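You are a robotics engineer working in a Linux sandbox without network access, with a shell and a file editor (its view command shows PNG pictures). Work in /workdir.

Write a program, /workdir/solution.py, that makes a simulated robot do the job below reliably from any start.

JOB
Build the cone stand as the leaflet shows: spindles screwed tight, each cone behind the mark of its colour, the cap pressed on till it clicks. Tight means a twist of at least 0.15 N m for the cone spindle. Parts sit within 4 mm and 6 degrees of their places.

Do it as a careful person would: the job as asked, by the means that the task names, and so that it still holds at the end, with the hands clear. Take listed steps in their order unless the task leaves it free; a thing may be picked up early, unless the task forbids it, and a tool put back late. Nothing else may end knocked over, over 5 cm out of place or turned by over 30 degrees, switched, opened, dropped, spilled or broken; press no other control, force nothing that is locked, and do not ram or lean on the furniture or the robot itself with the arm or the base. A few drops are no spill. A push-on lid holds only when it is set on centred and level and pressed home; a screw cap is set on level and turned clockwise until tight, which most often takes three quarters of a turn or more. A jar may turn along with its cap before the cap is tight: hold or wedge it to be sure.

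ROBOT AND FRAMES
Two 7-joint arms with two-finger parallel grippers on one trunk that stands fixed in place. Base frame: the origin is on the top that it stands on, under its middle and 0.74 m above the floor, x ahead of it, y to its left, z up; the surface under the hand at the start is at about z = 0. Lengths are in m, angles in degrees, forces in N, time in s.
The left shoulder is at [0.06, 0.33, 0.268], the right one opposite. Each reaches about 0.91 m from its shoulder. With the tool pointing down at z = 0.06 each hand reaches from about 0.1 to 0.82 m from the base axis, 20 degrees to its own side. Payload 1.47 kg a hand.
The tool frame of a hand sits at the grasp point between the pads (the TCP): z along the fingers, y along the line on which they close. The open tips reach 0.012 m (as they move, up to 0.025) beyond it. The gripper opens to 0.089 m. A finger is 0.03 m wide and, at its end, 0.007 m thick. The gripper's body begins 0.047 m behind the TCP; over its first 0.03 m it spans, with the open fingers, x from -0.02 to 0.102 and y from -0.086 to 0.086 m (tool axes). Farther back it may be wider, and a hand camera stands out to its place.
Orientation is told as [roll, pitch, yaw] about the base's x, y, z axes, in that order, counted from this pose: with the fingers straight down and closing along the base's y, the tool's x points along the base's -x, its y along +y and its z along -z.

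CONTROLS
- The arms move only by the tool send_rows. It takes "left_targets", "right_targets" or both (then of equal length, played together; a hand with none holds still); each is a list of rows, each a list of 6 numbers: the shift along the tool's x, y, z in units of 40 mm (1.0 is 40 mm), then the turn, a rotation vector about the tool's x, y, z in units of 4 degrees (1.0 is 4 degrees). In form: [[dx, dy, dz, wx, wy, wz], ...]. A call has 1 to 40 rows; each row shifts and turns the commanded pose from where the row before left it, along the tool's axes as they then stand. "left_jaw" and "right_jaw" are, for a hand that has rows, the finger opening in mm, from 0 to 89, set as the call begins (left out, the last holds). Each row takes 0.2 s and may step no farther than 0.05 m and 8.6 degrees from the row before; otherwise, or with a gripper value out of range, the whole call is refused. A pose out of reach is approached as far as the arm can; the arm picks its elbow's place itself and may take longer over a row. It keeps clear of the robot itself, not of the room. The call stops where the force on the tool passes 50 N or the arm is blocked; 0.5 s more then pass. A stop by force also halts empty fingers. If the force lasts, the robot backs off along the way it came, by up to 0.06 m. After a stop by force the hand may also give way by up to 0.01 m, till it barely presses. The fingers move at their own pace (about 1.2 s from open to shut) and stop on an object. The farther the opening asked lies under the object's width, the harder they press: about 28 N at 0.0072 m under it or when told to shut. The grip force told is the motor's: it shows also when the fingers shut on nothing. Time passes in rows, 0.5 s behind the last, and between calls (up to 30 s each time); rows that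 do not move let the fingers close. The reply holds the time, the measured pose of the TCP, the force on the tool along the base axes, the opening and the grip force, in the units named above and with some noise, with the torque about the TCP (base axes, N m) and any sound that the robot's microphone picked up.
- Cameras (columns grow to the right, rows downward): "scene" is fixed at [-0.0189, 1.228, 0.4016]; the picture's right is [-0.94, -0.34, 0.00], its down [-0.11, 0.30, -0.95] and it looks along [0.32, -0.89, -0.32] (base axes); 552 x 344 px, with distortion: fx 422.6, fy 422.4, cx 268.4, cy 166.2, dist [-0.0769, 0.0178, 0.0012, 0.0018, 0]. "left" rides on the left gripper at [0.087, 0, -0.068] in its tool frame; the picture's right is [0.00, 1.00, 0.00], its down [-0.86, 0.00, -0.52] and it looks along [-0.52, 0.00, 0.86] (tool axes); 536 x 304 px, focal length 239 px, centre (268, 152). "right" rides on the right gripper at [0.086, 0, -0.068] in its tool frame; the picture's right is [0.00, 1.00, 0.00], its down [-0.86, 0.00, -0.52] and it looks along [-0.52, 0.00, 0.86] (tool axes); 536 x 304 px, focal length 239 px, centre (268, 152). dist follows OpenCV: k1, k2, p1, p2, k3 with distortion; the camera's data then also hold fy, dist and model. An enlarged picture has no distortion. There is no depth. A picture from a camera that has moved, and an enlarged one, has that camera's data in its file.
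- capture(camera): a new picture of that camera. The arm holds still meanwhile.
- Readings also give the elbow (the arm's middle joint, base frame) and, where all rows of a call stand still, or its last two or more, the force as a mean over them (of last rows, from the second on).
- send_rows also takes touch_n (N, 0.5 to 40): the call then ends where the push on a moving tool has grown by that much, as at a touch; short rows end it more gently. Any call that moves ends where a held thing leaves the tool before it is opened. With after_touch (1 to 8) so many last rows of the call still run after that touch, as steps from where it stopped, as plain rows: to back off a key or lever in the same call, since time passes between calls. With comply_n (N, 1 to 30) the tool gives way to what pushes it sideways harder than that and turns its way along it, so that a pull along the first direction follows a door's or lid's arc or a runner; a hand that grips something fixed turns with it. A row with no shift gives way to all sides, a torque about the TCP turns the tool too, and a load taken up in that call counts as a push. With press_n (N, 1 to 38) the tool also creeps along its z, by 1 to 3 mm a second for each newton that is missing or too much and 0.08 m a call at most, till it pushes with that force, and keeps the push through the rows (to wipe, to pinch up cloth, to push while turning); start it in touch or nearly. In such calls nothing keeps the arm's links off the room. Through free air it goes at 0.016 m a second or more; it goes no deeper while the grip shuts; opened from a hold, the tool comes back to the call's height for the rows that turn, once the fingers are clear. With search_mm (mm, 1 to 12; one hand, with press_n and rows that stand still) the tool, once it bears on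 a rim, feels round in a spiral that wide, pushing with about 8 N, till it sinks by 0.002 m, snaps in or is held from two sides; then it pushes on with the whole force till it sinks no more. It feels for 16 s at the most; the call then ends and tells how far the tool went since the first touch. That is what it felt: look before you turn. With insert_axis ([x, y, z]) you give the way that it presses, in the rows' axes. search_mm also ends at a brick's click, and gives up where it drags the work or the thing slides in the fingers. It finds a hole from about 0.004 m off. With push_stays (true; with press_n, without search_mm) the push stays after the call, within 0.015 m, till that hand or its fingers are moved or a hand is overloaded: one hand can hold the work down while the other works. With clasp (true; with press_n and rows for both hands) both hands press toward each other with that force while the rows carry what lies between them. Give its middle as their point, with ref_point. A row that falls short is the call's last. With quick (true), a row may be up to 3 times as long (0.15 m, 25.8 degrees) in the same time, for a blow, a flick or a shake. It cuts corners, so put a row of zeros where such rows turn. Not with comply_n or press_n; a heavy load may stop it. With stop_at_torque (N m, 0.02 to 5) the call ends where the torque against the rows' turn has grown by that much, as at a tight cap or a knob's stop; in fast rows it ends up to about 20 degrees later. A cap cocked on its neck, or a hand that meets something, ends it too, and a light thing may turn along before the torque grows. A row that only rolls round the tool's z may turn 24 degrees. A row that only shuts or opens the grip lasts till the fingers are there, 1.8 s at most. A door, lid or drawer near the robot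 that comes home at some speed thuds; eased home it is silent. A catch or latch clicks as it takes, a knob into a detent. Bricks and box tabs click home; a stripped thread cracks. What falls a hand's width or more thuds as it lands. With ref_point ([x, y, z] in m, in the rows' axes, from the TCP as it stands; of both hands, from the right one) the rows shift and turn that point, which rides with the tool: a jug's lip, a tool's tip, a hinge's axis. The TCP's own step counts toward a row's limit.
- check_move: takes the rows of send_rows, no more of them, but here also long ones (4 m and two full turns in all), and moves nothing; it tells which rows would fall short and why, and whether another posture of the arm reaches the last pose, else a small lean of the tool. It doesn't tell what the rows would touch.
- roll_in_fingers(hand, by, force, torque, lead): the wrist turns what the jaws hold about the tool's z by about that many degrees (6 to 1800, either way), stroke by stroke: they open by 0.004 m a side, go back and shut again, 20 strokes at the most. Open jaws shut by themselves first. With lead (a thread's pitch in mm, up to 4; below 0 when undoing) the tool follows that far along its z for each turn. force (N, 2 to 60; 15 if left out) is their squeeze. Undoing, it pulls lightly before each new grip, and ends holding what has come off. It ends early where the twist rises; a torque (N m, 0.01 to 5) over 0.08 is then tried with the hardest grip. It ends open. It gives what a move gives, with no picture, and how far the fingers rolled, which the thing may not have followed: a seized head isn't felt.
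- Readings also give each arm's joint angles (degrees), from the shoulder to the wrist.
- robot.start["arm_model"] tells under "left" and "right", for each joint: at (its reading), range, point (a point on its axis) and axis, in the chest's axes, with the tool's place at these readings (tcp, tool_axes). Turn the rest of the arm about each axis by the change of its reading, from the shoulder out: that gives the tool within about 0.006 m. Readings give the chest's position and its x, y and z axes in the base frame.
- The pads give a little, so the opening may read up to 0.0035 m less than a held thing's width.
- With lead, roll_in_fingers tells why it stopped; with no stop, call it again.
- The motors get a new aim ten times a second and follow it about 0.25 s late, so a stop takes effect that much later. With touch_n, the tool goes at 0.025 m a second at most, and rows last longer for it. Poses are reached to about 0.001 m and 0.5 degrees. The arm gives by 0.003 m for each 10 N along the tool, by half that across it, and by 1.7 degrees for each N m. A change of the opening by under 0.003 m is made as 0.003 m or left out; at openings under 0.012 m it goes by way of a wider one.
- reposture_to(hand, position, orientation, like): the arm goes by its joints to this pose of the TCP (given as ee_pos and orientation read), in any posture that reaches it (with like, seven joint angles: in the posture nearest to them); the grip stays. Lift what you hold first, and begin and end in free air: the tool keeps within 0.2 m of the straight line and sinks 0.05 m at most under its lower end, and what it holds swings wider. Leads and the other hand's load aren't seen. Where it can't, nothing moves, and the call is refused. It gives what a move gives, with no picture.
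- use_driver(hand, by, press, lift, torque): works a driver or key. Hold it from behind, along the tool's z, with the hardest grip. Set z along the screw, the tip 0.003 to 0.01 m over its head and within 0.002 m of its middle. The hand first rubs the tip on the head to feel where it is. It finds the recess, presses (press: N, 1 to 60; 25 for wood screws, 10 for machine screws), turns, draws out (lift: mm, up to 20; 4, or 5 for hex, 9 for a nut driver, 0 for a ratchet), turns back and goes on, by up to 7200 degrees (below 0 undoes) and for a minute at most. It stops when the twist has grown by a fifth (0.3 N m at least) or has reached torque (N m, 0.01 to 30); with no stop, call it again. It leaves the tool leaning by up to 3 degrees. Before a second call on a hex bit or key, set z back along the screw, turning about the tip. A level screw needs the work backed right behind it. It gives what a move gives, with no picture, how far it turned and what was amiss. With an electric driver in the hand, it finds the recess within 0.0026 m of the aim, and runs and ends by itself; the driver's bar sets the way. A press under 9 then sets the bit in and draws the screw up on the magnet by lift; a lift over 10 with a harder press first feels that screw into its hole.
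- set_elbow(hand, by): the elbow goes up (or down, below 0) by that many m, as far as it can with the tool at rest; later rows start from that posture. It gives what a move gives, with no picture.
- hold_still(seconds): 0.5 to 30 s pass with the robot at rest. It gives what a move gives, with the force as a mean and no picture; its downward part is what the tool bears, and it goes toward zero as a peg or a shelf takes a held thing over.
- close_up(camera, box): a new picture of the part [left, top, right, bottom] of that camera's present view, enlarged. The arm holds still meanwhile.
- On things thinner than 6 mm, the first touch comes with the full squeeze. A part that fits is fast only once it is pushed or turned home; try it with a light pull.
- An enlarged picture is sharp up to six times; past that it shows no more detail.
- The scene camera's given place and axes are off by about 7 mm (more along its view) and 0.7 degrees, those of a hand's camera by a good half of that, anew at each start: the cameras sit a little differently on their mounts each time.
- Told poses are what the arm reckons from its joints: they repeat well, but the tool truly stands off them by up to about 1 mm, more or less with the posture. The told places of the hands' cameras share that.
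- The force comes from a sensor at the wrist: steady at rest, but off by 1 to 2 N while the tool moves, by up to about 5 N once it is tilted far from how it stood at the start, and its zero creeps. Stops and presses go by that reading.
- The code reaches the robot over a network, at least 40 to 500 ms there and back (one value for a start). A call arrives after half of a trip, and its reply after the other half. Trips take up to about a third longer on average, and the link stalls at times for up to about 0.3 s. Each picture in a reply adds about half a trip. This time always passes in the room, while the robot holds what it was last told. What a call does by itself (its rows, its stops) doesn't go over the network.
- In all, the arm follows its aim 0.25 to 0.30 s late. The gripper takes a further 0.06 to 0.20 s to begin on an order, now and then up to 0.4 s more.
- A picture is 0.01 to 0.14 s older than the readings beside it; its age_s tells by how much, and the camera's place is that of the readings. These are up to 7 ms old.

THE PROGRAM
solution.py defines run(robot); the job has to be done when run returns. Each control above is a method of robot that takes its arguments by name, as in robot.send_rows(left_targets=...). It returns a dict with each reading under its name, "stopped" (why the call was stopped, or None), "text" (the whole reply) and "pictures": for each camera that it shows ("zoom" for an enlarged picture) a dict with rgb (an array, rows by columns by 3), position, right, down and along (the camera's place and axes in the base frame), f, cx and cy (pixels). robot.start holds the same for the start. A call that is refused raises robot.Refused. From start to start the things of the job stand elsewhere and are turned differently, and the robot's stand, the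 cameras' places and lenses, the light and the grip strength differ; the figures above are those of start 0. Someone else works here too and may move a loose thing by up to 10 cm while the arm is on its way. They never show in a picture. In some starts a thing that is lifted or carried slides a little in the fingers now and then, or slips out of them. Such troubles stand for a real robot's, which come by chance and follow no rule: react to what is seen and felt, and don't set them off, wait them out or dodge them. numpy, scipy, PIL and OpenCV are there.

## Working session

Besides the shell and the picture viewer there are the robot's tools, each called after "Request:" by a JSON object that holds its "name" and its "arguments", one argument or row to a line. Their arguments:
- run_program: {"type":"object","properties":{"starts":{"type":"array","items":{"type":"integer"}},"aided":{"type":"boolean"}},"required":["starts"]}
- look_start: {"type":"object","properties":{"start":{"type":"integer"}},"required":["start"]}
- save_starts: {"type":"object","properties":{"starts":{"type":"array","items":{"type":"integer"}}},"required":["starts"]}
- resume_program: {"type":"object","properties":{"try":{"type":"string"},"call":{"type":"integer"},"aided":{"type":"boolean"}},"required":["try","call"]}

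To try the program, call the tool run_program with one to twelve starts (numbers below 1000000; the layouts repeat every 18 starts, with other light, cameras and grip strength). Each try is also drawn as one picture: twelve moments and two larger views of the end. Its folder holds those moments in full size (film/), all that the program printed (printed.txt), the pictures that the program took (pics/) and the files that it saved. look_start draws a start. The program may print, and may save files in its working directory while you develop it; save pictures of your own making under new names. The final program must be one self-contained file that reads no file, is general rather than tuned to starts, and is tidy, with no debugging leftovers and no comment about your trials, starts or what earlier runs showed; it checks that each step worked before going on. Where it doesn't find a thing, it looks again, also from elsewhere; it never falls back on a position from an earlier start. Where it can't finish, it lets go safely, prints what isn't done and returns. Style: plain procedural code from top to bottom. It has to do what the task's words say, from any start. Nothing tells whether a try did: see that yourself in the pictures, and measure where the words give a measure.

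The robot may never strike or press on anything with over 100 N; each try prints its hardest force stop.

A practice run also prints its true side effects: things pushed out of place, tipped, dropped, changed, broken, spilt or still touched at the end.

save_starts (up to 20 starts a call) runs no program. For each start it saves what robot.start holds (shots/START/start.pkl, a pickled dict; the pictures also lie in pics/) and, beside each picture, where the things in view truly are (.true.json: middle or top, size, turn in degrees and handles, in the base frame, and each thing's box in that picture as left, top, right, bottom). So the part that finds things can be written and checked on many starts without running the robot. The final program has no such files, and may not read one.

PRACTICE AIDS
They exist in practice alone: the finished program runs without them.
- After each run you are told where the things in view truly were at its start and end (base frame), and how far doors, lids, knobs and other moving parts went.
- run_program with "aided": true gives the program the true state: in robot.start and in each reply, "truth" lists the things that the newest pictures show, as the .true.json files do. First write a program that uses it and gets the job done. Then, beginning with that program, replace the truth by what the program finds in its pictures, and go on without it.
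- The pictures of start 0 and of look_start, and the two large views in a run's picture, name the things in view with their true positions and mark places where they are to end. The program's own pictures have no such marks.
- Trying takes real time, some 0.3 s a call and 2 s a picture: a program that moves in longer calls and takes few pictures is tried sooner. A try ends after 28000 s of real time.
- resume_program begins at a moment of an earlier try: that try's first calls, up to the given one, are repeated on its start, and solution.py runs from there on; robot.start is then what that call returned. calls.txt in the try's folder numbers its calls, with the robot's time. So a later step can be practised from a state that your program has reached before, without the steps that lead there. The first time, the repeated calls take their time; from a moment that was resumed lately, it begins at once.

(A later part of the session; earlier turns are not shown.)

View /workdir/tmp/end028.png

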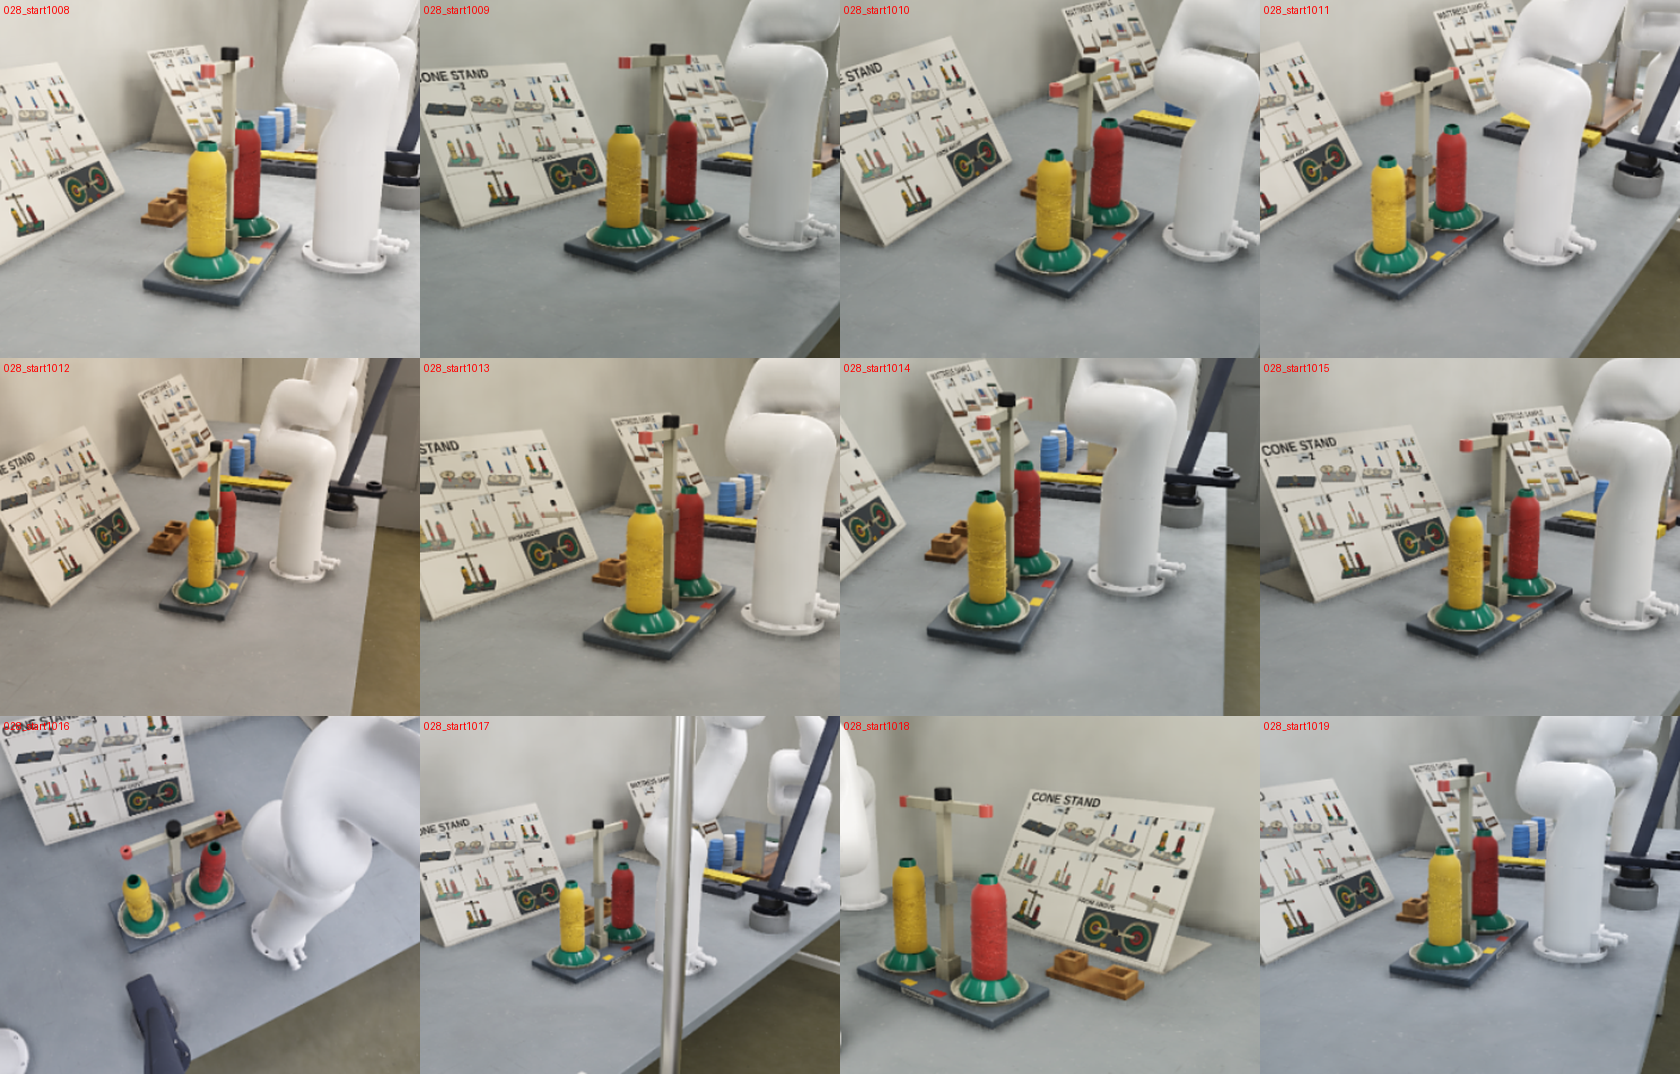

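```bash
cd /workdir && cat src/80_job.py | head -330
```

```text
# ---------------------------------------------------------------- putting parts in their places

def fit(carrier, height, entry):
    """What a part sits on, at which height, and how far above that it first meets it (in mm)."""
    return SimpleNamespace(carrier=carrier, height=height / 1000, entry=entry / 1000)


FITS = {"dish": fit("base", SLAB_TOP, 24), "spindle": fit("base", 32, 12.4),
        "red cone": fit("base", 20, 107), "yellow cone": fit("base", 20, 107),
        "lower pole": fit("base", SLAB_TOP, 34), "upper pole": fit("lower pole", 122, 28),
        "bar": fit("upper pole", 140, 24), "cap": fit("upper pole", 156, 8)}
LOOK_HEIGHT = 0.045


def carrier_of(kind):
    return all_of(FITS[kind].carrier)[0]


def place_of(kind, side):
    """The pose that the part is to have, with its x axis along the base."""
    carrier = carrier_of(kind).pose
    quarter = 90 * round(heading((inv(carrier) @ state.base.pose)[:, 0]) / 90)
    return carrier @ turn(z=quarter) @ shift(side * STUD_X / 1000, 0, FITS[kind].height)


def part_at(kind, side):
    return next((thing for thing in all_of(kind) if thing.carrier and thing.side == side), None)


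def loose(kind):
    return [thing for thing in all_of(kind) if not thing.carrier and not thing.lost]


def plan_fitting(thing, choices, side):
    """The best way to bring the thing to its place with one of these grasps, or None."""
    place = place_of(thing.kind, side)
    goals = [place @ turn(z=spin) for spin in range(0, 360, GRIPS[thing.kind].spin)]
    plan = best_transfer(thing, [choice for choice in choices if choice.may_fit], goals,
                         FITS[thing.kind].entry + LOOK_HEIGHT)
    if plan:
        plan.spin = inv(place) @ plan.goal
    return plan


def make_room(kind):
    """Moves a part to an open place now if the hand could hardly come at it beside the finished stand."""
    thing = all_of(kind)[0]
    state.things.append(new_thing("finished stand", state.base.pose))
    is_easy_later = taking_cost(thing, thing.pose) < 6
    state.things.pop()
    plan = not is_easy_later and plan_detour(thing, pickups(thing), thing.pose)
    if plan:
        carry(thing, plan)


def ways_to_take(things, side):
    """Plans as (cost, thing, plan, preparation). One without a preparation brings the thing straight to its place."""
    options = [(thing, pickups(thing)) for thing in things]
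    plans = [(plan.cost, thing, plan, None) for thing, choices in options
             for plan in [plan_fitting(thing, choices, side)] if plan]
    if all(cost > 5 for cost, *_ in plans):
        plans += [(plan.cost + 0.5 + 3 * thing.detours, thing, plan, carry) for thing, choices in options
                  for plan in [plan_detour(thing, choices, thing.pose)] if plan]
    if all(cost > 9 for cost, *_ in plans):
        plans += [(plan.cost / 2 + 8 + 3 * thing.detours, thing, plan, shove) for thing in things if thing.detours < 6
                  for plan in [plan_shove(thing)] if plan]
    if all(cost > 14 for cost, *_ in plans):
        cones = [cone for cone in loose("red cone") + loose("yellow cone") if cone.detours < 2
                 and any(0 < norm((middle(cone) - middle(thing))[:2]) < 0.15 for thing in things)]
        plans += [(plan.cost / 2 + 12 + 3 * cone.detours, cone, plan, carry) for cone in cones
                  for plan in [plan_detour(cone, pickups(cone), cone.pose)] if plan]
    return plans


def take_part(kind, side):
    """Gets a part into the hand so that it can go to its place, setting it up anew if that is easier.

    Of two alike, one that has come to lie on something is taken first.
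    """
    for hand, load in state.loads.items():
        if load:
            load.tries += 1
            plan = measure_load(hand) and load.tries < 3 and plan_fitting(load.thing, [load], side)
            if plan and plan.cost < 6 and load.thing.kind == kind:
                return plan
            put_aside(hand)
    for _ in range(5):
        things = [thing for thing in loose(kind) if not is_on_table(thing)] or loose(kind)
        plans = ways_to_take(things, side)
        if not plans:
            for thing in things:
                thing.lost = True
            break
        _, thing, plan, preparation = min(plans, key=lambda way: way[0] + apart(way[1].pose, state.base.pose) / 0.1)
        if not preparation:
            pick(thing, plan.pickup)
            return plan
        preparation(thing, plan)
    raise Failed("there is no way to take the %s" % kind)


def step_aside(hand, thing):
    """Moves the hand sideways, if need be, till its load does not hide the thing."""
    load, start, options = state.loads[hand], state.aims[hand], []
    for side in (0, 0.04, -0.04, 0.08, -0.08):
        pose = start @ shift(y=side)
        angles = posture(hand, pose, joints(hand))
        if not side or (angles is not None and path_clearance(hand, angles, line_of(start, pose)) > 0.012):
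            load.thing.pose = pose @ inv(load.grasp)
            options.append((min(outline(thing, blank_view(hand, pose)).share, 0.45), -abs(side), side))
    check_load(hand)
    if max(options)[2]:
        move(hand, start @ shift(y=max(options)[2]))


def measure_carrier(hand, kind):
    """Measures anew what a part of this kind is to sit on."""
    carrier = carrier_of(kind)
    before, points = carrier.pose, features(carrier)
    if carrier is state.base:
        frame, spread = before, [0.002, 0.002, 0, 0, 0, 0.7]
    else:
        frame, spread = state.base.pose @ shift(z=0.035), [0.0005, 0.0005, 0.0005, 0.7, 0.7, 1.2]
    view = take(hand, points[points[:, 2] > points[:, 2].max() - 0.06], 0.025)
    sighting = match(carrier, view, frame, spread, [0.006, 0.006, 0, 0, 0, 0])
    measured, carrier.pose = carrier.pose, before
    if sighting.shown >= 30 and sighting.support < 0.4:
        state.base.lost = True
        raise Failed("the %s is not where it was" % carrier.kind)
    sight = camera(view)[:3, 3] - before[:3, 3]
    is_from_above = sight[2] > 0.6 * norm(sight)
    if sighting.shown >= 30 and (is_from_above or carrier is not state.base or apart(measured, before) > 0.004):
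        put(carrier, measured)


def hops(hand, goal, entry):
    """Lowers the held part at its place and tells how far it got past the rim.

    Asked again, it lifts the part and tries the likeliest spot that is left. A small dip means that the hole is near.
    """
    load = state.loads[hand]
    thing = load.thing
    spots = np.mgrid[-0.005:0.005:41j, -0.005:0.005:41j].reshape(2, -1).T
    sight = (middle(thing) - (tcp(hand) @ state.mounts[hand])[:3, 3])[:2]
    along = spots @ sight / norm(sight)
    chance = np.exp(-0.5 * ((spots ** 2).sum(1) - 0.6 * along ** 2) / 0.001 ** 2)
    if move(hand, raised(goal, entry + 0.005) @ load.grasp, 0.005, touch_n=5)["stopped"]:
        raise Failed("the %s met something above its place" % thing.kind)
    depths = []
    for _ in range(60):
        offset = spots[cv2.blur(chance.reshape(41, 41), (3, 3)).argmax()]
        height = max(thing.pose[2, 3] - goal[2, 3], entry - 0.001) + 0.002
        over = shift(*offset, height) @ goal @ load.grasp
        send(hand, [raised(state.aims[hand], max(0, (over - state.aims[hand])[2, 3])), over, over])
        lower(hand, height - entry + 0.006)
        landed = (thing.pose - goal)[:3, 3]
        if landed[2] > entry + 0.004:
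            raise Failed("the %s met something above its place" % thing.kind)
        depths.append(entry - landed[2])
        yield depths[-1]
        distance = norm(spots - landed[:2], axis=1)
        chance *= 1 - 0.9 * np.exp(-(distance / 0.0007) ** 4)
        if depths[-1] > np.median(depths) + 0.0006:
            chance *= 1 + 20 * np.exp(-(distance / 0.001) ** 4)
    raise Failed("the %s does not go into its place" % thing.kind)


def slide_home(hand, goal, entry):
    """Finds the hole or peg with the held part and lets the part down to its seat, giving way where it sticks."""
    thing = state.loads[hand].thing
    rest = steady_force(hand)
    next(sunk for sunk in hops(hand, goal, entry) if sunk > 0.004)
    for _ in range(8):
        lower(hand, max(thing.pose[2, 3] - goal[2, 3], 0) + 0.002, 4)
        if thing.pose[2, 3] - goal[2, 3] < 0.003:
            return
        push = steady_force(hand) - rest
        move(hand, shift(*np.clip(push[:2] / 3000, -0.001, 0.001), 0.001) @ tcp(hand))
    raise Failed("the %s jams above its place" % thing.kind)


def settle_in(thing, side):
    """Looks, from up to three sides, whether a part that is not in sight elsewhere sits in its place."""
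    hand, kind = state.main, thing.kind
    place = place_of(kind, side)
    for pose in itertools.chain([None], itertools.islice(overlooks(hand, place[:3, 3]), 2)):
        if pose is not None:
            travel(hand, pose)
        probe = new_thing(kind, place)
        spread = [0.001, 0.001, 0.004, 1, 1, 2 * (GRIPS[kind].spin >= 90)]
        sighting = match(probe, take(hand, features(probe)), place, spread, [0.002, 0.002, 0.008, 0, 0, 0])
        off = inv(place) @ probe.pose
        highest = 0.004 + (FITS[kind].entry if kind in ("spindle", "cap") else 0)
        if sighting.shown >= 40 and sighting.support > 0.5 and off[2, 3] < highest and lean(off) < 5:
            thing.pose, thing.carrier, thing.side, thing.lost = place, carrier_of(kind), side, False
            return True
    return False


def put_on(kind, side):
    hand, entry = state.main, FITS[kind].entry
    plan = take_part(kind, side)
    load = state.loads[hand]
    planned = plan.goal @ load.grasp
    state.tried.append(planned)
    travel(hand, raised(planned, plan.rise), plan.angles)
    if not measure_load(hand):
        raise Failed("the %s cannot be made out between the fingers" % kind)
    step_aside(hand, carrier_of(kind))
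    measure_carrier(hand, kind)
    goal = place_of(kind, side) @ plan.spin
    if not is_like(goal @ load.grasp, planned, 0.008, 4):
        raise Failed("the %s has slid between the fingers, or its place has shifted" % kind)
    state.retreats[hand] = raised(goal @ load.grasp, plan.rise)
    move_freely(hand, state.retreats[hand])
    if kind == "spindle":
        start_thread(hand, goal, entry)
    elif kind == "cap":
        push_on(hand, goal, entry)
    else:
        slide_home(hand, goal, entry)
    let_go(hand)
    load.thing.lost = True
    retreat(hand)
    if not settle_in(load.thing, side):
        raise Failed("the %s is not seen in its place" % kind)
    state.tried.pop()


# ---------------------------------------------------------------- screwing and pressing

PITCH = 0.00125
TIGHT, WELL_TIGHT = 0.15, 0.21
PULL = 30


def start_thread(hand, goal, entry):
    """Sets the held spindle over its stud, where the thread keeps it upright."""
    next(sunk for sunk in hops(hand, goal, entry) if sunk > 0.002)
    lower(hand, 0.003)


def sweep(hand, centre, room, sign):
    """How far the hand can turn that way about its own axis."""
    arm, angle = state.arms[hand], 0
    while abs(angle) < 110:
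        further = angle + 10 * sign
        if (abs(joints(hand)[6] + further * arm.signs[6] * arm.tool[2, 2]) > 150
                or clearance(moved_balls(centre @ turn(z=further), hand_balls(0.03)), room) < 0.012):
            break
        angle = further
    return angle


def roll(hand, centre, end, step, pitch=0.0, **options):
    """Turns the hand about its axis to this angle from the centre pose. Tells whether something stopped it."""
    start = rotation_vector(inv(centre) @ state.aims[hand])[2]
    poses = [centre @ turn(z=angle) @ shift(z=(angle - start) * pitch / 360)
             for angle in np.linspace(start, end, int(abs(end - start) / step) + 2)]
    return bool(send(hand, poses, **options)["stopped"])


def twist(hand, spindle):
    """The moment on the hand about the spindle's axis."""
    return state.reading[hand + "_moment"][2] + np.cross((tcp(hand) - spindle.pose)[:3, 3], force(hand))[2]


def turned_with(spindle, pose, angle):
    """The pose as it goes round clockwise with the spindle."""
    return spindle.pose @ turn(z=-angle) @ inv(spindle.pose) @ pose


def reach_for(spindle, pickup):
    """Brings the open fingers round a spindle that is on its stud."""
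    hand = state.main
    state.tried.append(spindle.pose @ pickup.grasp)
    travel(hand, spindle.pose @ pickup.grasp @ shift(z=-BACK_OFF), pickup.angles)
    set_jaw(hand, pickup.opening)
    measure_carrier(hand, "spindle")
    state.retreats[hand] = tcp(hand)
    if not creep(hand, spindle.pose @ pickup.grasp, 0.005):
        raise Failed("the fingers met something on the way to the spindle")


def shut_on(hand, spindle):
    set_jaw(hand, 0)
    if gap(hand) < 0.012:
        spindle.carrier, spindle.lost, spindle.twist = None, True, 0
        raise Failed("the spindle is not between the fingers")


def pull_tight(hand, spindle):
    """Grips the spindle and turns on in small steps. Notes the twist that two of the readings reached."""
    act("hold_still", seconds=0.5)
    rest, twists = twist(hand, spindle), [0, 0]
    shut_on(hand, spindle)
    for _ in range(PULL // 3):
        send(hand, [turned_with(spindle, state.aims[hand], 3)])
        twists = sorted(twists + [twist(hand, spindle) - rest])
        if twists[-2] > 1.6 * TIGHT:
            break
    spindle.twist = max(spindle.twist, twists[-2])


def leave(hand):
    state.tried.pop()
    state.retreats[hand] = tcp(hand) @ shift(z=-BACK_OFF)
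    retreat(hand)
    measure_carrier(hand, "spindle")


def screw_down(spindle):
    """Screws the spindle down from above, stroke by stroke, and pulls it as tight as that grip can."""
    hand = state.main
    pickup = next((pickup for pickup in pickups(spindle) if pickup.tilt == 0), None)
    if not pickup:
        raise Failed("the hand cannot come at the spindle from above")
    reach_for(spindle, pickup)
    centre, spindle.twist, is_down, pulls = spindle.pose @ pickup.grasp, 0, False, 0
    first, last = (sweep(hand, centre, surroundings(spindle)[2], sign) for sign in (-1, 1))
    for _ in range(4000 // (last - first) if last - first > PULL else 0):
        roll(hand, centre, first, 23)
        if is_down:
            pull_tight(hand, spindle)
            is_down = spindle.twist > TIGHT / 2
            pulls += is_down
        else:
            shut_on(hand, spindle)
            is_down = roll(hand, centre, last, 14, PITCH, stop_at_torque=0.1)
        set_jaw(hand, 0.028)
```

View /workdir/runs/028_start1016/film.png

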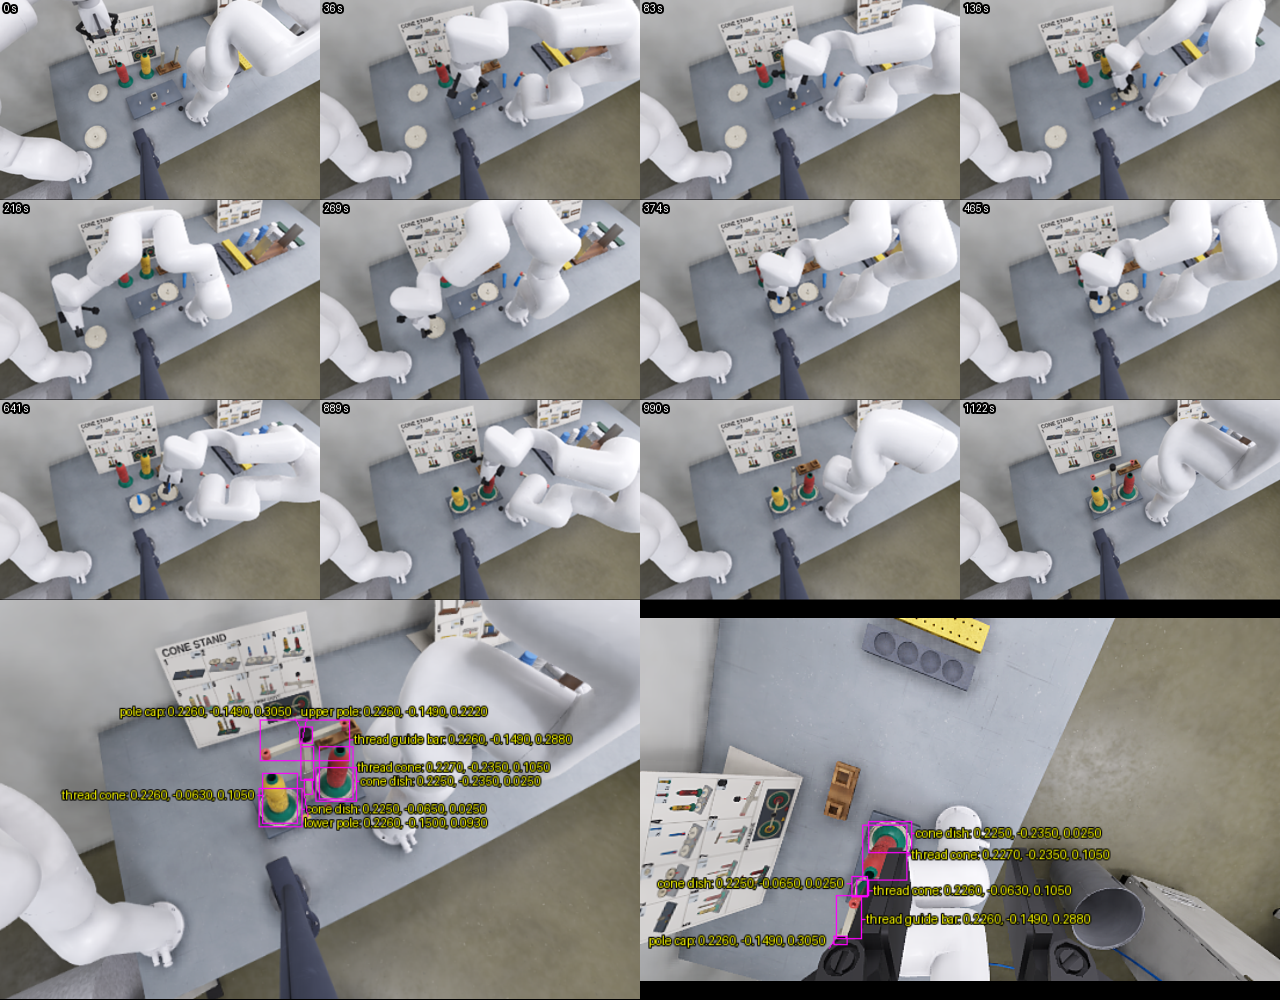

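```bash
cd /workdir && sed -n 330,520p src/80_job.py
```

```text
        set_jaw(hand, 0.028)
        if spindle.twist > WELL_TIGHT or pulls > 1:
            return leave(hand)
    raise Failed("the spindle does not screw down")


def pull_by_knurl(spindle):
    """Takes the spindle from the side at its thick end, where the fingers have more leverage, and pulls on."""
    hand = state.main
    things, _, room = surroundings(spindle)
    for pickup in sorted(grasps_by(spindle, holds_round(24, [12], 20), 56), key=lambda pickup: pickup.cost):
        way = [turned_with(spindle, spindle.pose @ pickup.grasp, angle) for angle in range(0, PULL + 1, 10)]
        angles = [posture(hand, pose, pickup.angles) for pose in way]
        if all(a is not None and np.abs(a - pickup.angles).max() < 60 and clearance(arm_balls(hand, a), things) > 0.012
               and hand_room(pose, pickup.opening, pickup.width, room, []) > 0.002 for pose, a in zip(way, angles)):
            reach_for(spindle, pickup)
            pull_tight(hand, spindle)
            set_jaw(hand, pickup.opening)
            return leave(hand)


def tighten(spindle):
    if spindle.twist < 1.1 * TIGHT:
        screw_down(spindle)
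        if spindle.twist < WELL_TIGHT:
            pull_by_knurl(spindle)
    if spindle.twist < 1.1 * TIGHT:
        raise Failed("the spindle does not get tight")
    print("The spindle is tight at %.2f N m." % spindle.twist)


def has_clicked():
    sounds = [line for line in state.reading["text"].splitlines() if line.startswith("heard")]
    return any("snap" in line or "click" in line for line in sounds)


def push_down(hand, thing, most):
    """Pushes down millimetre by millimetre, up to that force. A click marks the thing as done."""
    rest = force(hand)[2]
    for _ in range(30):
        send(hand, [raised(state.aims[hand], -0.001)])
        thing.done |= has_clicked()
        if force(hand)[2] - rest > (min(most, 12) if thing.done else most):
            break
    send(hand, [raised(tcp(hand), 0.0005)])


def push_on(hand, goal, entry):
    """Sets the held cap on the pole's tip and pushes it as hard as the fingers hold it."""
    cap = state.loads[hand].thing
    for sunk in hops(hand, goal, entry):
        if sunk > 0.0015:
            push_down(hand, cap, 15)
            if cap.done or cap.pose[2, 3] - goal[2, 3] < entry / 2:
                return


def press_home(cap):
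    """Presses on the cap with the shut fingertips till it clicks."""
    hand = state.main
    yaw = bearing(hand, middle(cap)) + 180
    over = shift(*middle(cap)[:2], top(cap) + finger_tip(0) + 0.01) @ turn(z=yaw) @ DOWN
    travel(hand, raised(over, 0.04))
    set_jaw(hand, 0)
    state.retreats[hand] = tcp(hand)
    move(hand, over, 0.005, touch_n=3)
    lower(hand, 0.009)
    push_down(hand, cap, 32)
    retreat(hand)
    if not cap.done:
        raise Failed("no click was heard")


# ---------------------------------------------------------------- the job

def begin(robot):
    vars(state).clear()
    state.robot, state.reading = robot, robot.start
    state.things, state.bulges, state.tried, state.greys = [], [], [], {}
    state.loads, state.retreats = dict.fromkeys(HANDS), dict.fromkeys(HANDS)
    state.aims = {hand: tcp(hand) for hand in HANDS}
    state.arms = {hand: straight_arm(robot.start["arm_model"][hand], robot.start["chest position"]) for hand in HANDS}
    state.mounts = {hand: mount_of(hand, robot.start["pictures"][hand]) for hand in HANDS}
    state.lenses = {hand: new_view(hand, robot.start["pictures"][hand]) for hand in HANDS}
    state.red_side = 1


def open_steps():
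    """The leaflet's steps that are not done yet, in its order."""
    steps = [("dish", 1), ("dish", -1), ("spindle", -1), ("spindle", 1), ("yellow cone", -state.red_side),
             ("red cone", state.red_side), ("lower pole", 0), ("upper pole", 0), ("bar", 0), ("cap", 0)]
    return [step for step in steps if not (part_at(*step) and part_at(*step).done)]


def recover(kind, side=None):
    """Takes the hands out of the work, and finds the base, the cones and the parts of this kind if they are lost."""
    for hand in HANDS:
        if state.retreats[hand] is not None and not state.loads[hand]:
            set_jaw(hand, max(gap(hand), 0.03))
        retreat(hand)
    for thing in [state.base] + all_of("red cone") + all_of("yellow cone") + all_of(kind):
        may_be_in = thing.kind == kind and side is not None and not part_at(kind, side)
        if thing.lost and not (may_be_in and settle_in(thing, side)):
            find_again(thing)


def prepare(kind):
    recover(kind)
    for hand in HANDS:
        put_aside(hand)
    make_room(kind)


def do_step(kind, side):
    recover(kind, side)
    if not part_at(kind, side):
        put_on(kind, side)
    part = part_at(kind, side)
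    if kind == "spindle":
        tighten(part)
    if kind == "cap" and not part.done:
        press_home(part)
    part.done = True


def persist(tries, action, *arguments):
    """Does the action, beginning anew when it fails. Tells whether it was done."""
    return any(attempt(action, *arguments) for _ in range(tries))


def inspect():
    """Looks over the stand. A part that is not seen in its place counts as not done."""
    hand = state.main
    views = [look_from(hand, pose) for pose in itertools.islice(overlooks(hand, middle(state.base)), 3)]
    for part in state.things:
        if part.carrier:
            sightings = [match_resting(new_thing(part.kind, part.pose), view, 0.004) for view in views]
            supports = [sighting.support for sighting in sightings if sighting.share > 0.3]
            if supports and max(supports) < 0.3:
                part.carrier, part.lost, part.done = None, True, False


def stand_back(hand):
    """Lets go of what is still held and takes the hand clear of the work."""
    retreat(hand)
    put_aside(hand)
    rise(hand)
    if hand == state.main:
        park(hand)


def build():
    for _ in range(2):
        while open_steps():
            if not persist(12, do_step, *open_steps()[0]):
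                return
        persist(2, inspect)
        if not open_steps():
            return


def run(robot):
    begin(robot)
    if persist(3, survey):
        for kind in ("bar", "cap"):
            persist(3, prepare, kind)
        build()
        for hand in HANDS:
            persist(3, stand_back, hand)
    for kind, side in open_steps():
        print("Not done: the %s%s." % (kind, ("", " on the second stud", " on the first stud")[side]))
```

```bash
cd /workdir && wc -l src/*; awk '$2>=130 && $2<=300' runs/028_start1016/calls.txt | awk '{printf "%s:%s:%s ", $1,$2,substr($4,1,6)}' | fold -w 200; echo; grep -n "did not get where\|no clear way" src/*.py
```

```text
   212 src/10_shapes.py
   245 src/20_arm.py
   174 src/30_move.py
   222 src/40_vision.py
   147 src/50_find.py
   213 src/55_look.py
   197 src/57_fallen.py
   285 src/60_plan.py
   162 src/70_handle.py
   500 src/80_job.py
  2357 total
74:132.7:send_r 75:136.2:send_r 76:137.5:send_r 77:139.3:send_r 78:139.4:close_ 79:143.0:check_ 80:144.0:send_r 81:146.1:repost 82:147.5:repost 83:148.7:repost 84:150.6:repost 85:151.6:send_r 86:152.7
:repost 87:153.6:repost 88:154.6:send_r 89:159.5:repost 90:160.5:repost 91:161.5:send_r 92:171.8:repost 93:172.9:send_r 94:184.5:send_r 95:191.1:send_r 96:216.1:repost 97:216.9:send_r 98:218.4:send_r 
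99:218.5:close_ 100:223.8:send_r 101:229.6:send_r 102:232.2:send_r 103:232.3:check_ 104:234.6:send_r 105:236.6:send_r 106:239.2:repost 107:240.0:send_r 108:240.1:captur 109:242.2:repost 110:243.1:send
_r 111:243.2:captur 112:245.8:repost 113:246.7:send_r 114:246.8:captur 115:254.6:repost 116:255.5:send_r 117:255.6:close_ 118:257.8:repost 119:258.6:send_r 120:258.7:close_ 121:261.5:repost 122:262.3:
send_r 123:262.4:close_ 124:269.4:repost 125:270.2:send_r 126:271.8:send_r 127:271.9:captur 128:272.4:close_ 129:272.6:check_ 130:275.1:send_r 131:275.2:close_ 132:279.1:send_r 133:279.2:close_ 134:28
0.8:send_r 135:283.2:send_r 136:283.3:check_ 137:284.9:repost 138:285.7:send_r 139:285.8:close_ 140:287.0:send_r 141:287.1:close_ 142:288.3:send_r 143:289.4:hold_s 144:291.8:send_r 145:293.1:send_r 14
6:296.1:send_r 
src/30_move.py:33:        raise Failed("the %s hand did not get where it should (%s)" % (hand, reply["stopped"] or "out of reach"))
src/30_move.py:172:    raise Failed("no clear way for the %s hand" % hand)
```

```bash
cd /workdir && cat src/30_move.py; sed -n 1,245p src/20_arm.py
```

```text
# ---------------------------------------------------------------- moving

def rows_along(poses):
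    steps = [inv(a) @ b for a, b in zip(poses, poses[1:])]
    return [np.r_[step[:3, 3] / 0.04, rotation_vector(step) / 4].tolist() for step in steps]


def send(hand, goals, jaw=None, **options):
    """Takes the hand through the poses, one row each, and returns the last reply."""
    if jaw is not None:
        options[hand + "_jaw"] = float(np.clip(jaw * 1000, 0, 89))
    for first in range(0, len(goals), 40):
        part = goals[first:first + 40]
        reply = act("send_rows", **{hand + "_targets": rows_along([state.aims[hand]] + part)}, **options)
        is_free_of_load = norm(force(hand)) < 2
        state.aims[hand] = part[-1]
        if reply["stopped"] or (is_free_of_load and apart(tcp(hand), part[-1]) > 0.003):
            state.aims[hand] = tcp(hand)
            break
    check_load(hand)
    return reply


def move(hand, goal, step=0.04, **options):
    """Goes in a straight line."""
    return send(hand, line_of(state.aims[hand], goal, step)[1:], **options)


def move_freely(hand, goal, **options):
    """Goes in a straight line on which nothing should be met."""
    reply = move(hand, goal, **options)
    if reply["stopped"] or apart(tcp(hand), goal) > 0.008:
        raise Failed("the %s hand did not get where it should (%s)" % (hand, reply["stopped"] or "out of reach"))


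def creep(hand, goal, step):
    """Goes slowly in a straight line, and stops at a touch. Tells whether the hand got there."""
    is_stopped = move(hand, goal, step, touch_n=5)["stopped"]
    return apart(tcp(hand), goal) < (0.0015 if is_stopped else 0.003)


def can_move(hand, *goals):
    poses = [tcp(hand)]
    for goal in goals:
        poses += line_of(poses[-1], goal, 0.03)[1:]
    return "every row is in reach" in act("check_move", **{hand + "_targets": rows_along(poses)[:40]})["text"]


def set_jaw(hand, opening):
    if abs(gap(hand) - opening) > 0.003:
        send(hand, [state.aims[hand]], jaw=opening)


def steady_force(hand):
    act("hold_still", seconds=0.5)
    return force(hand)


def check_load(hand):
    """Keeps a held thing's pose with the hand, and notices if it has left the fingers."""
    load = state.loads[hand]
    if load:
        load.thing.pose = tcp(hand) @ inv(load.grasp)
        if gap(hand) < 0.006 or "left the tool" in (state.reading["stopped"] or ""):
            state.loads[hand], state.retreats[hand] = None, raised(tcp(hand), 0.08)
            load.thing.lost = True
            raise Failed("the %s slipped out of the fingers" % load.thing.kind)


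def standing_things():
    held = [load.thing for load in state.loads.values() if load]
    return [thing for thing in state.things if not thing.lost and not any(thing is h for h in held)]


def path_clearance(hand, angles, poses):
    """The least room round the hand, its load and the arm on a way."""
    body = hand_balls(gap(hand))
    load = state.loads[hand]
    if load:
        body = np.vstack([body, body_balls(load.thing, inv(load.grasp), 0.003)])
    body = moved_balls(poses, body)
    links = arm_balls(hand, angles)
    room = solids(standing_things() + [TABLE])
    return min(clearance(np.vstack([body, links]), room), clearance(body, solids(fixtures())) + 0.015,
               ball_clearance(np.vstack([body[::7], links]), robot_balls(other(hand))[::3]) + 0.005)


def stages(hand, start, end, height, swerve):
    """Joint angles that part a way into short ones, with the tool kept up at this height.

    In its middle the way bends to one side by `swerve`. None if that is out of reach or leaves the kit's area.
    """
    stops = np.linspace(start, end, int(np.abs(end - start)[:6].max() / 50) + (3 if swerve else 2))
    poses = forward(hand, stops)[1]
    aside = turn(z=heading((poses[-1] - poses[0])[:, 3]))[:3, 1] * swerve
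    for k in range(1, len(stops) - 1):
        pose = shift(*aside) @ raised(poses[k], max(0, height - poses[k][2, 3]))
        angles = posture(hand, pose, stops[k])
        if swerve and (angles is None or np.abs(angles - stops[k]).max() > 45 or beyond_kit(pose[:3, 3]) > 0.05):
            return None
        if angles is not None:
            stops[k] = angles
    return stops


def crossing(hand, goal, angles, lowest):
    """The lowest roomy way to cross over to above the goal. None if all are blocked.

    A load is carried round what stands in the way rather than over it, if that can be.
    """
    start, now, ways = tcp(hand), joints(hand), []
    least = min(0.012, path_clearance(hand, now, start) - 0.002)
    for height in np.arange(lowest, 0.56, 0.025):
        first, last = (raised(pose, max(0, height - pose[2, 3])) for pose in (start, goal))
        begin, end = posture(hand, first, now), posture(hand, last, angles)
        if begin is None or height <= start[2, 3]:
            first, begin = start, now
        for swerve in (0, 0.05, -0.05, 0.1, -0.1, 0.15, -0.15) if state.loads[hand] else [0]:
            stops = None if end is None else stages(hand, begin, end, height, swerve)
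            if stops is None:
                continue
            way = np.vstack([np.linspace(a, b, int(np.abs(b - a).max() / 3) + 2) for a, b in zip(stops, stops[1:])])
            room = path_clearance(hand, way, forward(hand, way)[1])
            found = SimpleNamespace(height=height, first=first, stops=stops[1:], cost=height / 50 - room,
                                    poses=[*forward(hand, stops)[1][1:-1], last])
            if room > (0.022 if state.loads[hand] else 0.03):
                return found
            if room > least:
                ways.append(found)
    return min(ways, key=lambda way: way.cost, default=None)


def reposture(hand, pose, angles, splits=3):
    """Goes by the joints, in shorter stretches if the robot asks for that. Tells whether it found a way."""
    orientation = Rotation.from_matrix((pose @ DOWN)[:3, :3]).as_euler("xyz", degrees=True)
    try:
        reply = act("reposture_to", hand=hand, position=pose[:3, 3].tolist(),
                    orientation=orientation.tolist(), like=angles.tolist())
    except Failed:
        between = (joints(hand) + angles) / 2
        return (splits > 0 and reposture(hand, forward(hand, between)[1][0], between, splits - 1)
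                and reposture(hand, pose, angles, splits - 1))
    state.aims[hand] = tcp(hand) if reply["stopped"] else pose
    check_load(hand)
    if reply["stopped"]:
        raise Failed("the %s arm was stopped on its way (%s)" % (hand, reply["stopped"]))
    return True


def back_out(hand):
    """Backs off along the fingers if the robot's own body keeps the hand from going straight up."""
    if tcp(hand)[2, 3] < 0.15 and not can_move(hand, raised(tcp(hand), 0.15)):
        move(hand, tcp(hand) @ shift(z=-0.07), 0.01, touch_n=10)


def travel(hand, goal, angles=None):
    """Takes the hand to a pose in free air, over whatever stands between."""
    angles = posture(hand, goal) if angles is None else angles
    if angles is None:
        raise Failed("a pose is out of the %s hand's reach" % hand)
    if np.abs(angles - joints(hand)).max() < 25 and apart(tcp(hand), goal) < 0.1:
        if path_clearance(hand, [joints(hand), angles], line_of(tcp(hand), goal)) > 0.008:
            return move_freely(hand, goal)
    back_out(hand)
    way = crossing(hand, goal, angles, min(tcp(hand)[2, 3], goal[2, 3]))
    while way:
        if apart(way.first, tcp(hand)) > 0.002:
            move_freely(hand, way.first)
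        if all(reposture(hand, pose, stop) for pose, stop in zip(way.poses, way.stops)):
            return move_freely(hand, goal)
        way = crossing(hand, goal, angles, way.height + 0.04)
    raise Failed("no clear way for the %s hand" % hand)


# ---------------------------------------------------------------- the arms' build

def act(control, **arguments):
    try:
        reply = getattr(state.robot, control)(**arguments)
    except state.robot.Refused as refusal:
        raise Failed("the robot refused: %s" % refusal) from refusal
    if "left_ee_pos" in reply:
        state.reading = reply
    return reply


def tcp(hand):
    pose = shift(*state.reading[hand + "_ee_pos"])
    pose[:3, :3] = Rotation.from_euler("xyz", state.reading[hand + "_orientation"], degrees=True).as_matrix()
    return pose @ DOWN


def joints(hand):
    return np.array(state.reading[hand + "_joint angles"], float)


def gap(hand):
    return state.reading[hand + "_finger_gap"]


def force(hand):
    return np.array(state.reading[hand + "_contact_force"], float)


def other(hand):
    return HANDS[1 - HANDS.index(hand)]


def straight_arm(model, chest):
    """The arm's joint points, axes and tool with all joints at zero."""
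    points, axes = np.array(model["point"]) + chest, np.array(model["axis"], float)
    tool = shift(*(np.array(model["tcp"]) + chest))
    tool[:3, :3] = np.array(model["tool_axes"]).T
    for j, angle in enumerate(model["at"]):
        back = shift(*points[j]) @ turn(*(-angle * axes[j] / norm(axes[j]))) @ shift(*-points[j])
        points[j + 1:] = apply(back, points[j + 1:])
        axes[j + 1:] = axes[j + 1:] @ back[:3, :3].T
        tool = back @ tool
    return SimpleNamespace(points=points, signs=axes.round().sum(1), tip=tool[:3, 3], tool=tool[:3, :3].round(),
                           limits=np.array(model["range"], float), shoulder=points[1],
                           column=SimpleNamespace(pose=shift(*points[1, :2]), pieces=COLUMN))


def about(axis, angles):
    """Rotation matrices about x, y or z (0, 1, 2), one for each angle in radians."""
    i, j = (axis + 1) % 3, (axis + 2) % 3
    matrices = np.tile(np.eye(3), (len(angles), 1, 1))
    matrices[:, i, i] = matrices[:, j, j] = np.cos(angles)
    matrices[:, j, i], matrices[:, i, j] = np.sin(angles), -np.sin(angles)
    return matrices


def forward(hand, postures):
    """The joint points and the tool's pose for each row of joint angles."""
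    arm = state.arms[hand]
    angles = np.radians(np.atleast_2d(postures) * arm.signs)
    rotation, points = np.eye(3), [np.tile(arm.points[0], (len(angles), 1))]
    for j, link in enumerate(np.diff(np.vstack([arm.points, arm.tip]), axis=0)):
        rotation = rotation @ about(1 if j % 2 else 2, angles[:, j])
        points.append(points[-1] + rotation @ link)
    poses = np.tile(np.eye(4), (len(angles), 1, 1))
    poses[:, :3, :3], poses[:, :3, 3] = rotation @ arm.tool, points[-1]
    return np.stack(points, 1), poses


def postures(hand, pose):
    """All joint angles that reach the pose, with the last joint taken in small steps."""
    arm = state.arms[hand]
    points, flange = arm.points, pose[:3, :3] @ arm.tool.T
    q7 = np.radians(np.arange(-168, 168.1, 1.5))
    frame6 = flange @ about(2, -q7)
    reach = pose[:3, 3] - flange @ (arm.tip - points[6]) - frame6 @ (points[6] - points[5]) - points[0]
    upper, fore = points[3] - points[0], points[5] - points[3]
    length = norm(reach, axis=1)
    bend = (length ** 2 - upper @ upper - fore @ fore) / (2 * norm(upper) * norm(fore))
    q4 = np.arccos(np.clip(bend, -1, 1)) + np.arctan2(upper[0], upper[2]) - np.arctan2(fore[0], fore[2])
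    elbow = about(1, q4)
    line0 = upper + elbow @ fore
    line0 /= norm(line0, axis=1, keepdims=True)
    side0 = np.cross([0, 1, 0], line0)
    line = reach / length[:, None]
    along = (frame6[:, :, 1] * line).sum(1)
    across = frame6[:, :, 1] - along[:, None] * line
    cosine = -(elbow[:, :, 2] * line0).sum(1) * along / (
        (elbow[:, :, 2] * side0).sum(1) * norm(across, axis=1) + 1e-12)
    across /= norm(across, axis=1, keepdims=True) + 1e-12
    exists = (np.abs(bend) < 1) & (np.abs(cosine) < 1)
    found = []
    for swivel in (1, -1):
        sine = swivel * np.sqrt(np.clip(1 - cosine ** 2, 0, 1))
        side = cosine[:, None] * across + sine[:, None] * np.cross(line, across)
        frame3 = (np.stack([line, side, np.cross(line, side)], 2)
                  @ np.stack([line0, side0, np.cross(line0, side0)], 1))
        wrist = (frame3 @ elbow).transpose(0, 2, 1) @ frame6
        q5, q6 = np.arctan2(-wrist[:, 0, 1], wrist[:, 1, 1]), np.arctan2(-wrist[:, 2, 0], wrist[:, 2, 2])
        for sign in (1, -1):
            q1 = np.arctan2(sign * frame3[:, 1, 2], sign * frame3[:, 0, 2])
            q2 = sign * np.arccos(np.clip(frame3[:, 2, 2], -1, 1))
            q3 = np.arctan2(sign * frame3[:, 2, 1], -sign * frame3[:, 2, 0])
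            found.append(np.stack([q1, q2, q3, q4, q5, q6, q7], 1)[exists])
    found = np.degrees(np.vstack(found)) * arm.signs
    return found[((found > arm.limits[:, 0] + 3) & (found < arm.limits[:, 1] - 3)).all(1)]


def awkwardness(angles):
    """Zero with the elbow up and every joint well within its range."""
    q1, q2, q3, q4, q5, q6, q7 = np.moveaxis(angles, -1, 0)
    return ((np.abs(q3) + np.abs(q5)) / 60 + np.maximum(q4 - 172, 0) / 4 + np.maximum(15 - q4, 0) / 10
            + np.maximum(np.abs(q7) - 120, 0) / 30 + np.maximum(np.abs(q1) - 140, 0) / 20
            + np.maximum(np.abs(q2) - 95, 0) / 10 + np.maximum(np.abs(q6 - 70) - 55, 0) / 25)


def posture(hand, pose, near=None):
    """The least awkward joint angles for the pose, or those close to `near`; None if out of reach."""
    found = postures(hand, pose)
    if not len(found):
        return None
    cost = awkwardness(found)
    if near is not None:
        cost = cost + norm(found - near, axis=1) / 20
    return found[cost.argmin()]


# ---------------------------------------------------------------- clearance

def finger_tip(opening):
    """How far the fingertips reach beyond the TCP."""
    return np.sqrt(0.055 ** 2 - (opening / 2 - 0.0089) ** 2) - 0.030


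def balls(xs, ys, zs, radius):
    return np.array([[x, y, z, radius] for x in xs for y in ys for z in zs], float) / 1000


HAND_BODY = np.vstack([
    balls([4], [-26, 0, 26], [-72, -98, -125], 29), balls([0], [0], [-150, -190, -230], 48),
    balls([-44], [-6, 6], [-91, -107], 17), balls([90], [0], [-82], 20),
    balls([42], [0], [-116], 12), balls([58], [0], [-105], 11), balls([73], [0], [-94], 11)])


@functools.lru_cache
def hand_balls(opening):
    """The hand as balls (x, y, z, radius) in the tool frame."""
    half, tip = opening * 500, finger_tip(opening) * 1000
    knuckle = np.interp(half, [0, 16, 44.5], [51, 66, 86]), np.interp(half, [0, 16, 44.5], [-38, -45, -67])
    finger = [balls([-11.5, -4, 4, 11.5], [half + 3.5], tip - np.array([3.5, 11, 19, 27, 35]), 3.6),
              balls([0], [half + 6], tip - np.array([16, 28]), 8)]
    for part in np.linspace(0, 1, 4):
        y, z = (1 - part) * np.array([half + 12, tip - 45]) + part * (np.array(knuckle) - [11, 4])
        finger.append(balls([-6, 6], [y], [z], 12))
    finger = np.vstack(finger)
    return np.vstack([finger, finger * [1, -1, 1, 1], HAND_BODY])


def moved_balls(poses, local):
    poses = np.reshape(poses, (-1, 4, 4))
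    centres = local[:, :3] @ poses[:, :3, :3].transpose(0, 2, 1) + poses[:, None, :3, 3]
    return np.c_[centres.reshape(-1, 3), np.tile(local[:, 3], len(poses))]


def body_balls(thing, pose, radius=0.0):
    points = apply(pose, corners(thing)[::3])
    return np.c_[points, np.full(len(points), radius)]


def unit(vectors):
    return vectors / norm(vectors, axis=-1, keepdims=True)


def arm_balls(hand, angles):
    """Balls along the upper arm and the forearm with their housings, for each row of joint angles."""
    shoulder, elbow, wrist, flange, tip = np.moveaxis(forward(hand, angles)[0][:, [1, 3, 5, 6, 7]], 1, 0)
    upper, fore = elbow - shoulder, wrist - elbow
    side = 1 if hand == "left" else -1
    by_shoulder = -0.072 * side * about(2, np.radians(np.atleast_2d(angles)[:, 0] * state.arms[hand].signs[0]))[:, :, 1]
    by_elbow = 0.072 * side * unit(np.cross(upper, fore))
    by_wrist = 0.04 * side * unit(np.cross(flange - wrist, tip - flange))
    centres = ([shoulder + by_shoulder + part * upper for part in (0, 0.2, 0.4)]
               + [shoulder + part * upper for part in (0.2, 0.4, 0.6, 0.8, 1)]
               + [elbow + by_elbow + part * fore for part in (0, 0.2, 0.4)]
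               + [elbow + part * fore for part in (0.4, 0.6, 0.8, 1)]
               + [elbow + by_wrist + part * fore for part in (0.7, 0.85, 1)])
    return np.c_[np.vstack(centres), np.full(len(upper) * len(centres), 0.053)]


def robot_balls(hand):
    return np.vstack([moved_balls(tcp(hand), hand_balls(gap(hand))), arm_balls(hand, joints(hand))])


COLUMN = [piece(lathe((64, 0), (64, 12))), piece(lathe((50, 0), (50, 200))),
          piece(lathe((50, 170), (68, 230), (68, 300), (50, 330)))]
BULGE = [piece(lathe((35, 200), (68, 235), (68, 450)))]
MAST = SimpleNamespace(pose=np.eye(4), pieces=[piece(lathe((48, 0), (48, 120))),
                                               piece(lathe((40, 0), (40, 700), x=-20))])
TABLE = SimpleNamespace(pose=np.eye(4), pieces=[piece(block(4000, 4000, -500, 0))])


def fixtures():
    return [arm.column for arm in state.arms.values()] + [MAST] + state.bulges


def solids(things, quality="solid"):
    """For each piece that is solid, or opaque: its planes, and the two corners of the box round it."""
    found = []
    for thing in things:
        for part in thing.pieces:
            if getattr(part, quality):
                points = apply(thing.pose, part.points)
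                found.append((placed_planes(part.planes, thing.pose), points.min(0), points.max(0)))
    return found


def clearance(spheres, obstacles, enough=0.05):
    """The least distance between the balls and the obstacles, told up to `enough`."""
    least, centres, radii = enough, spheres[:, :3], spheres[:, 3]
    low, high = centres - radii[:, None] - enough, centres + radii[:, None] + enough
    for planes, bottom, ceiling in obstacles:
        near = ((high > bottom) & (low < ceiling)).all(1)
        if near.any():
            beyond = (centres[near] @ planes[:, :3].T + planes[:, 3]).max(1)
            boxed = norm(np.maximum(0, np.maximum(bottom - centres[near], centres[near] - ceiling)), axis=1)
            least = min(least, (np.maximum(beyond, np.where(boxed > 0, boxed, -1)) - radii[near]).min())
    return least


def ball_clearance(first, second):
    return (norm(first[:, None, :3] - second[:, :3], axis=2) - first[:, None, 3] - second[:, 3]).min()


def line_of(start, end, step=0.012):
    """Poses from start to end, on a straight line and with an even turn."""
    twist = rotation_vector(inv(start) @ end)
    count = int(max(1, np.ceil(apart(start, end) / step), np.ceil(norm(twist) / 8)))
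    parts, poses = np.linspace(0, 1, count + 1)[:, None], np.tile(start, (count + 1, 1, 1))
    poses[:, :3, :3] = start[:3, :3] @ Rotation.from_rotvec(twist * parts, degrees=True).as_matrix()
    poses[:, :3, 3] += (end - start)[:3, 3] * parts
    return list(poses)
```

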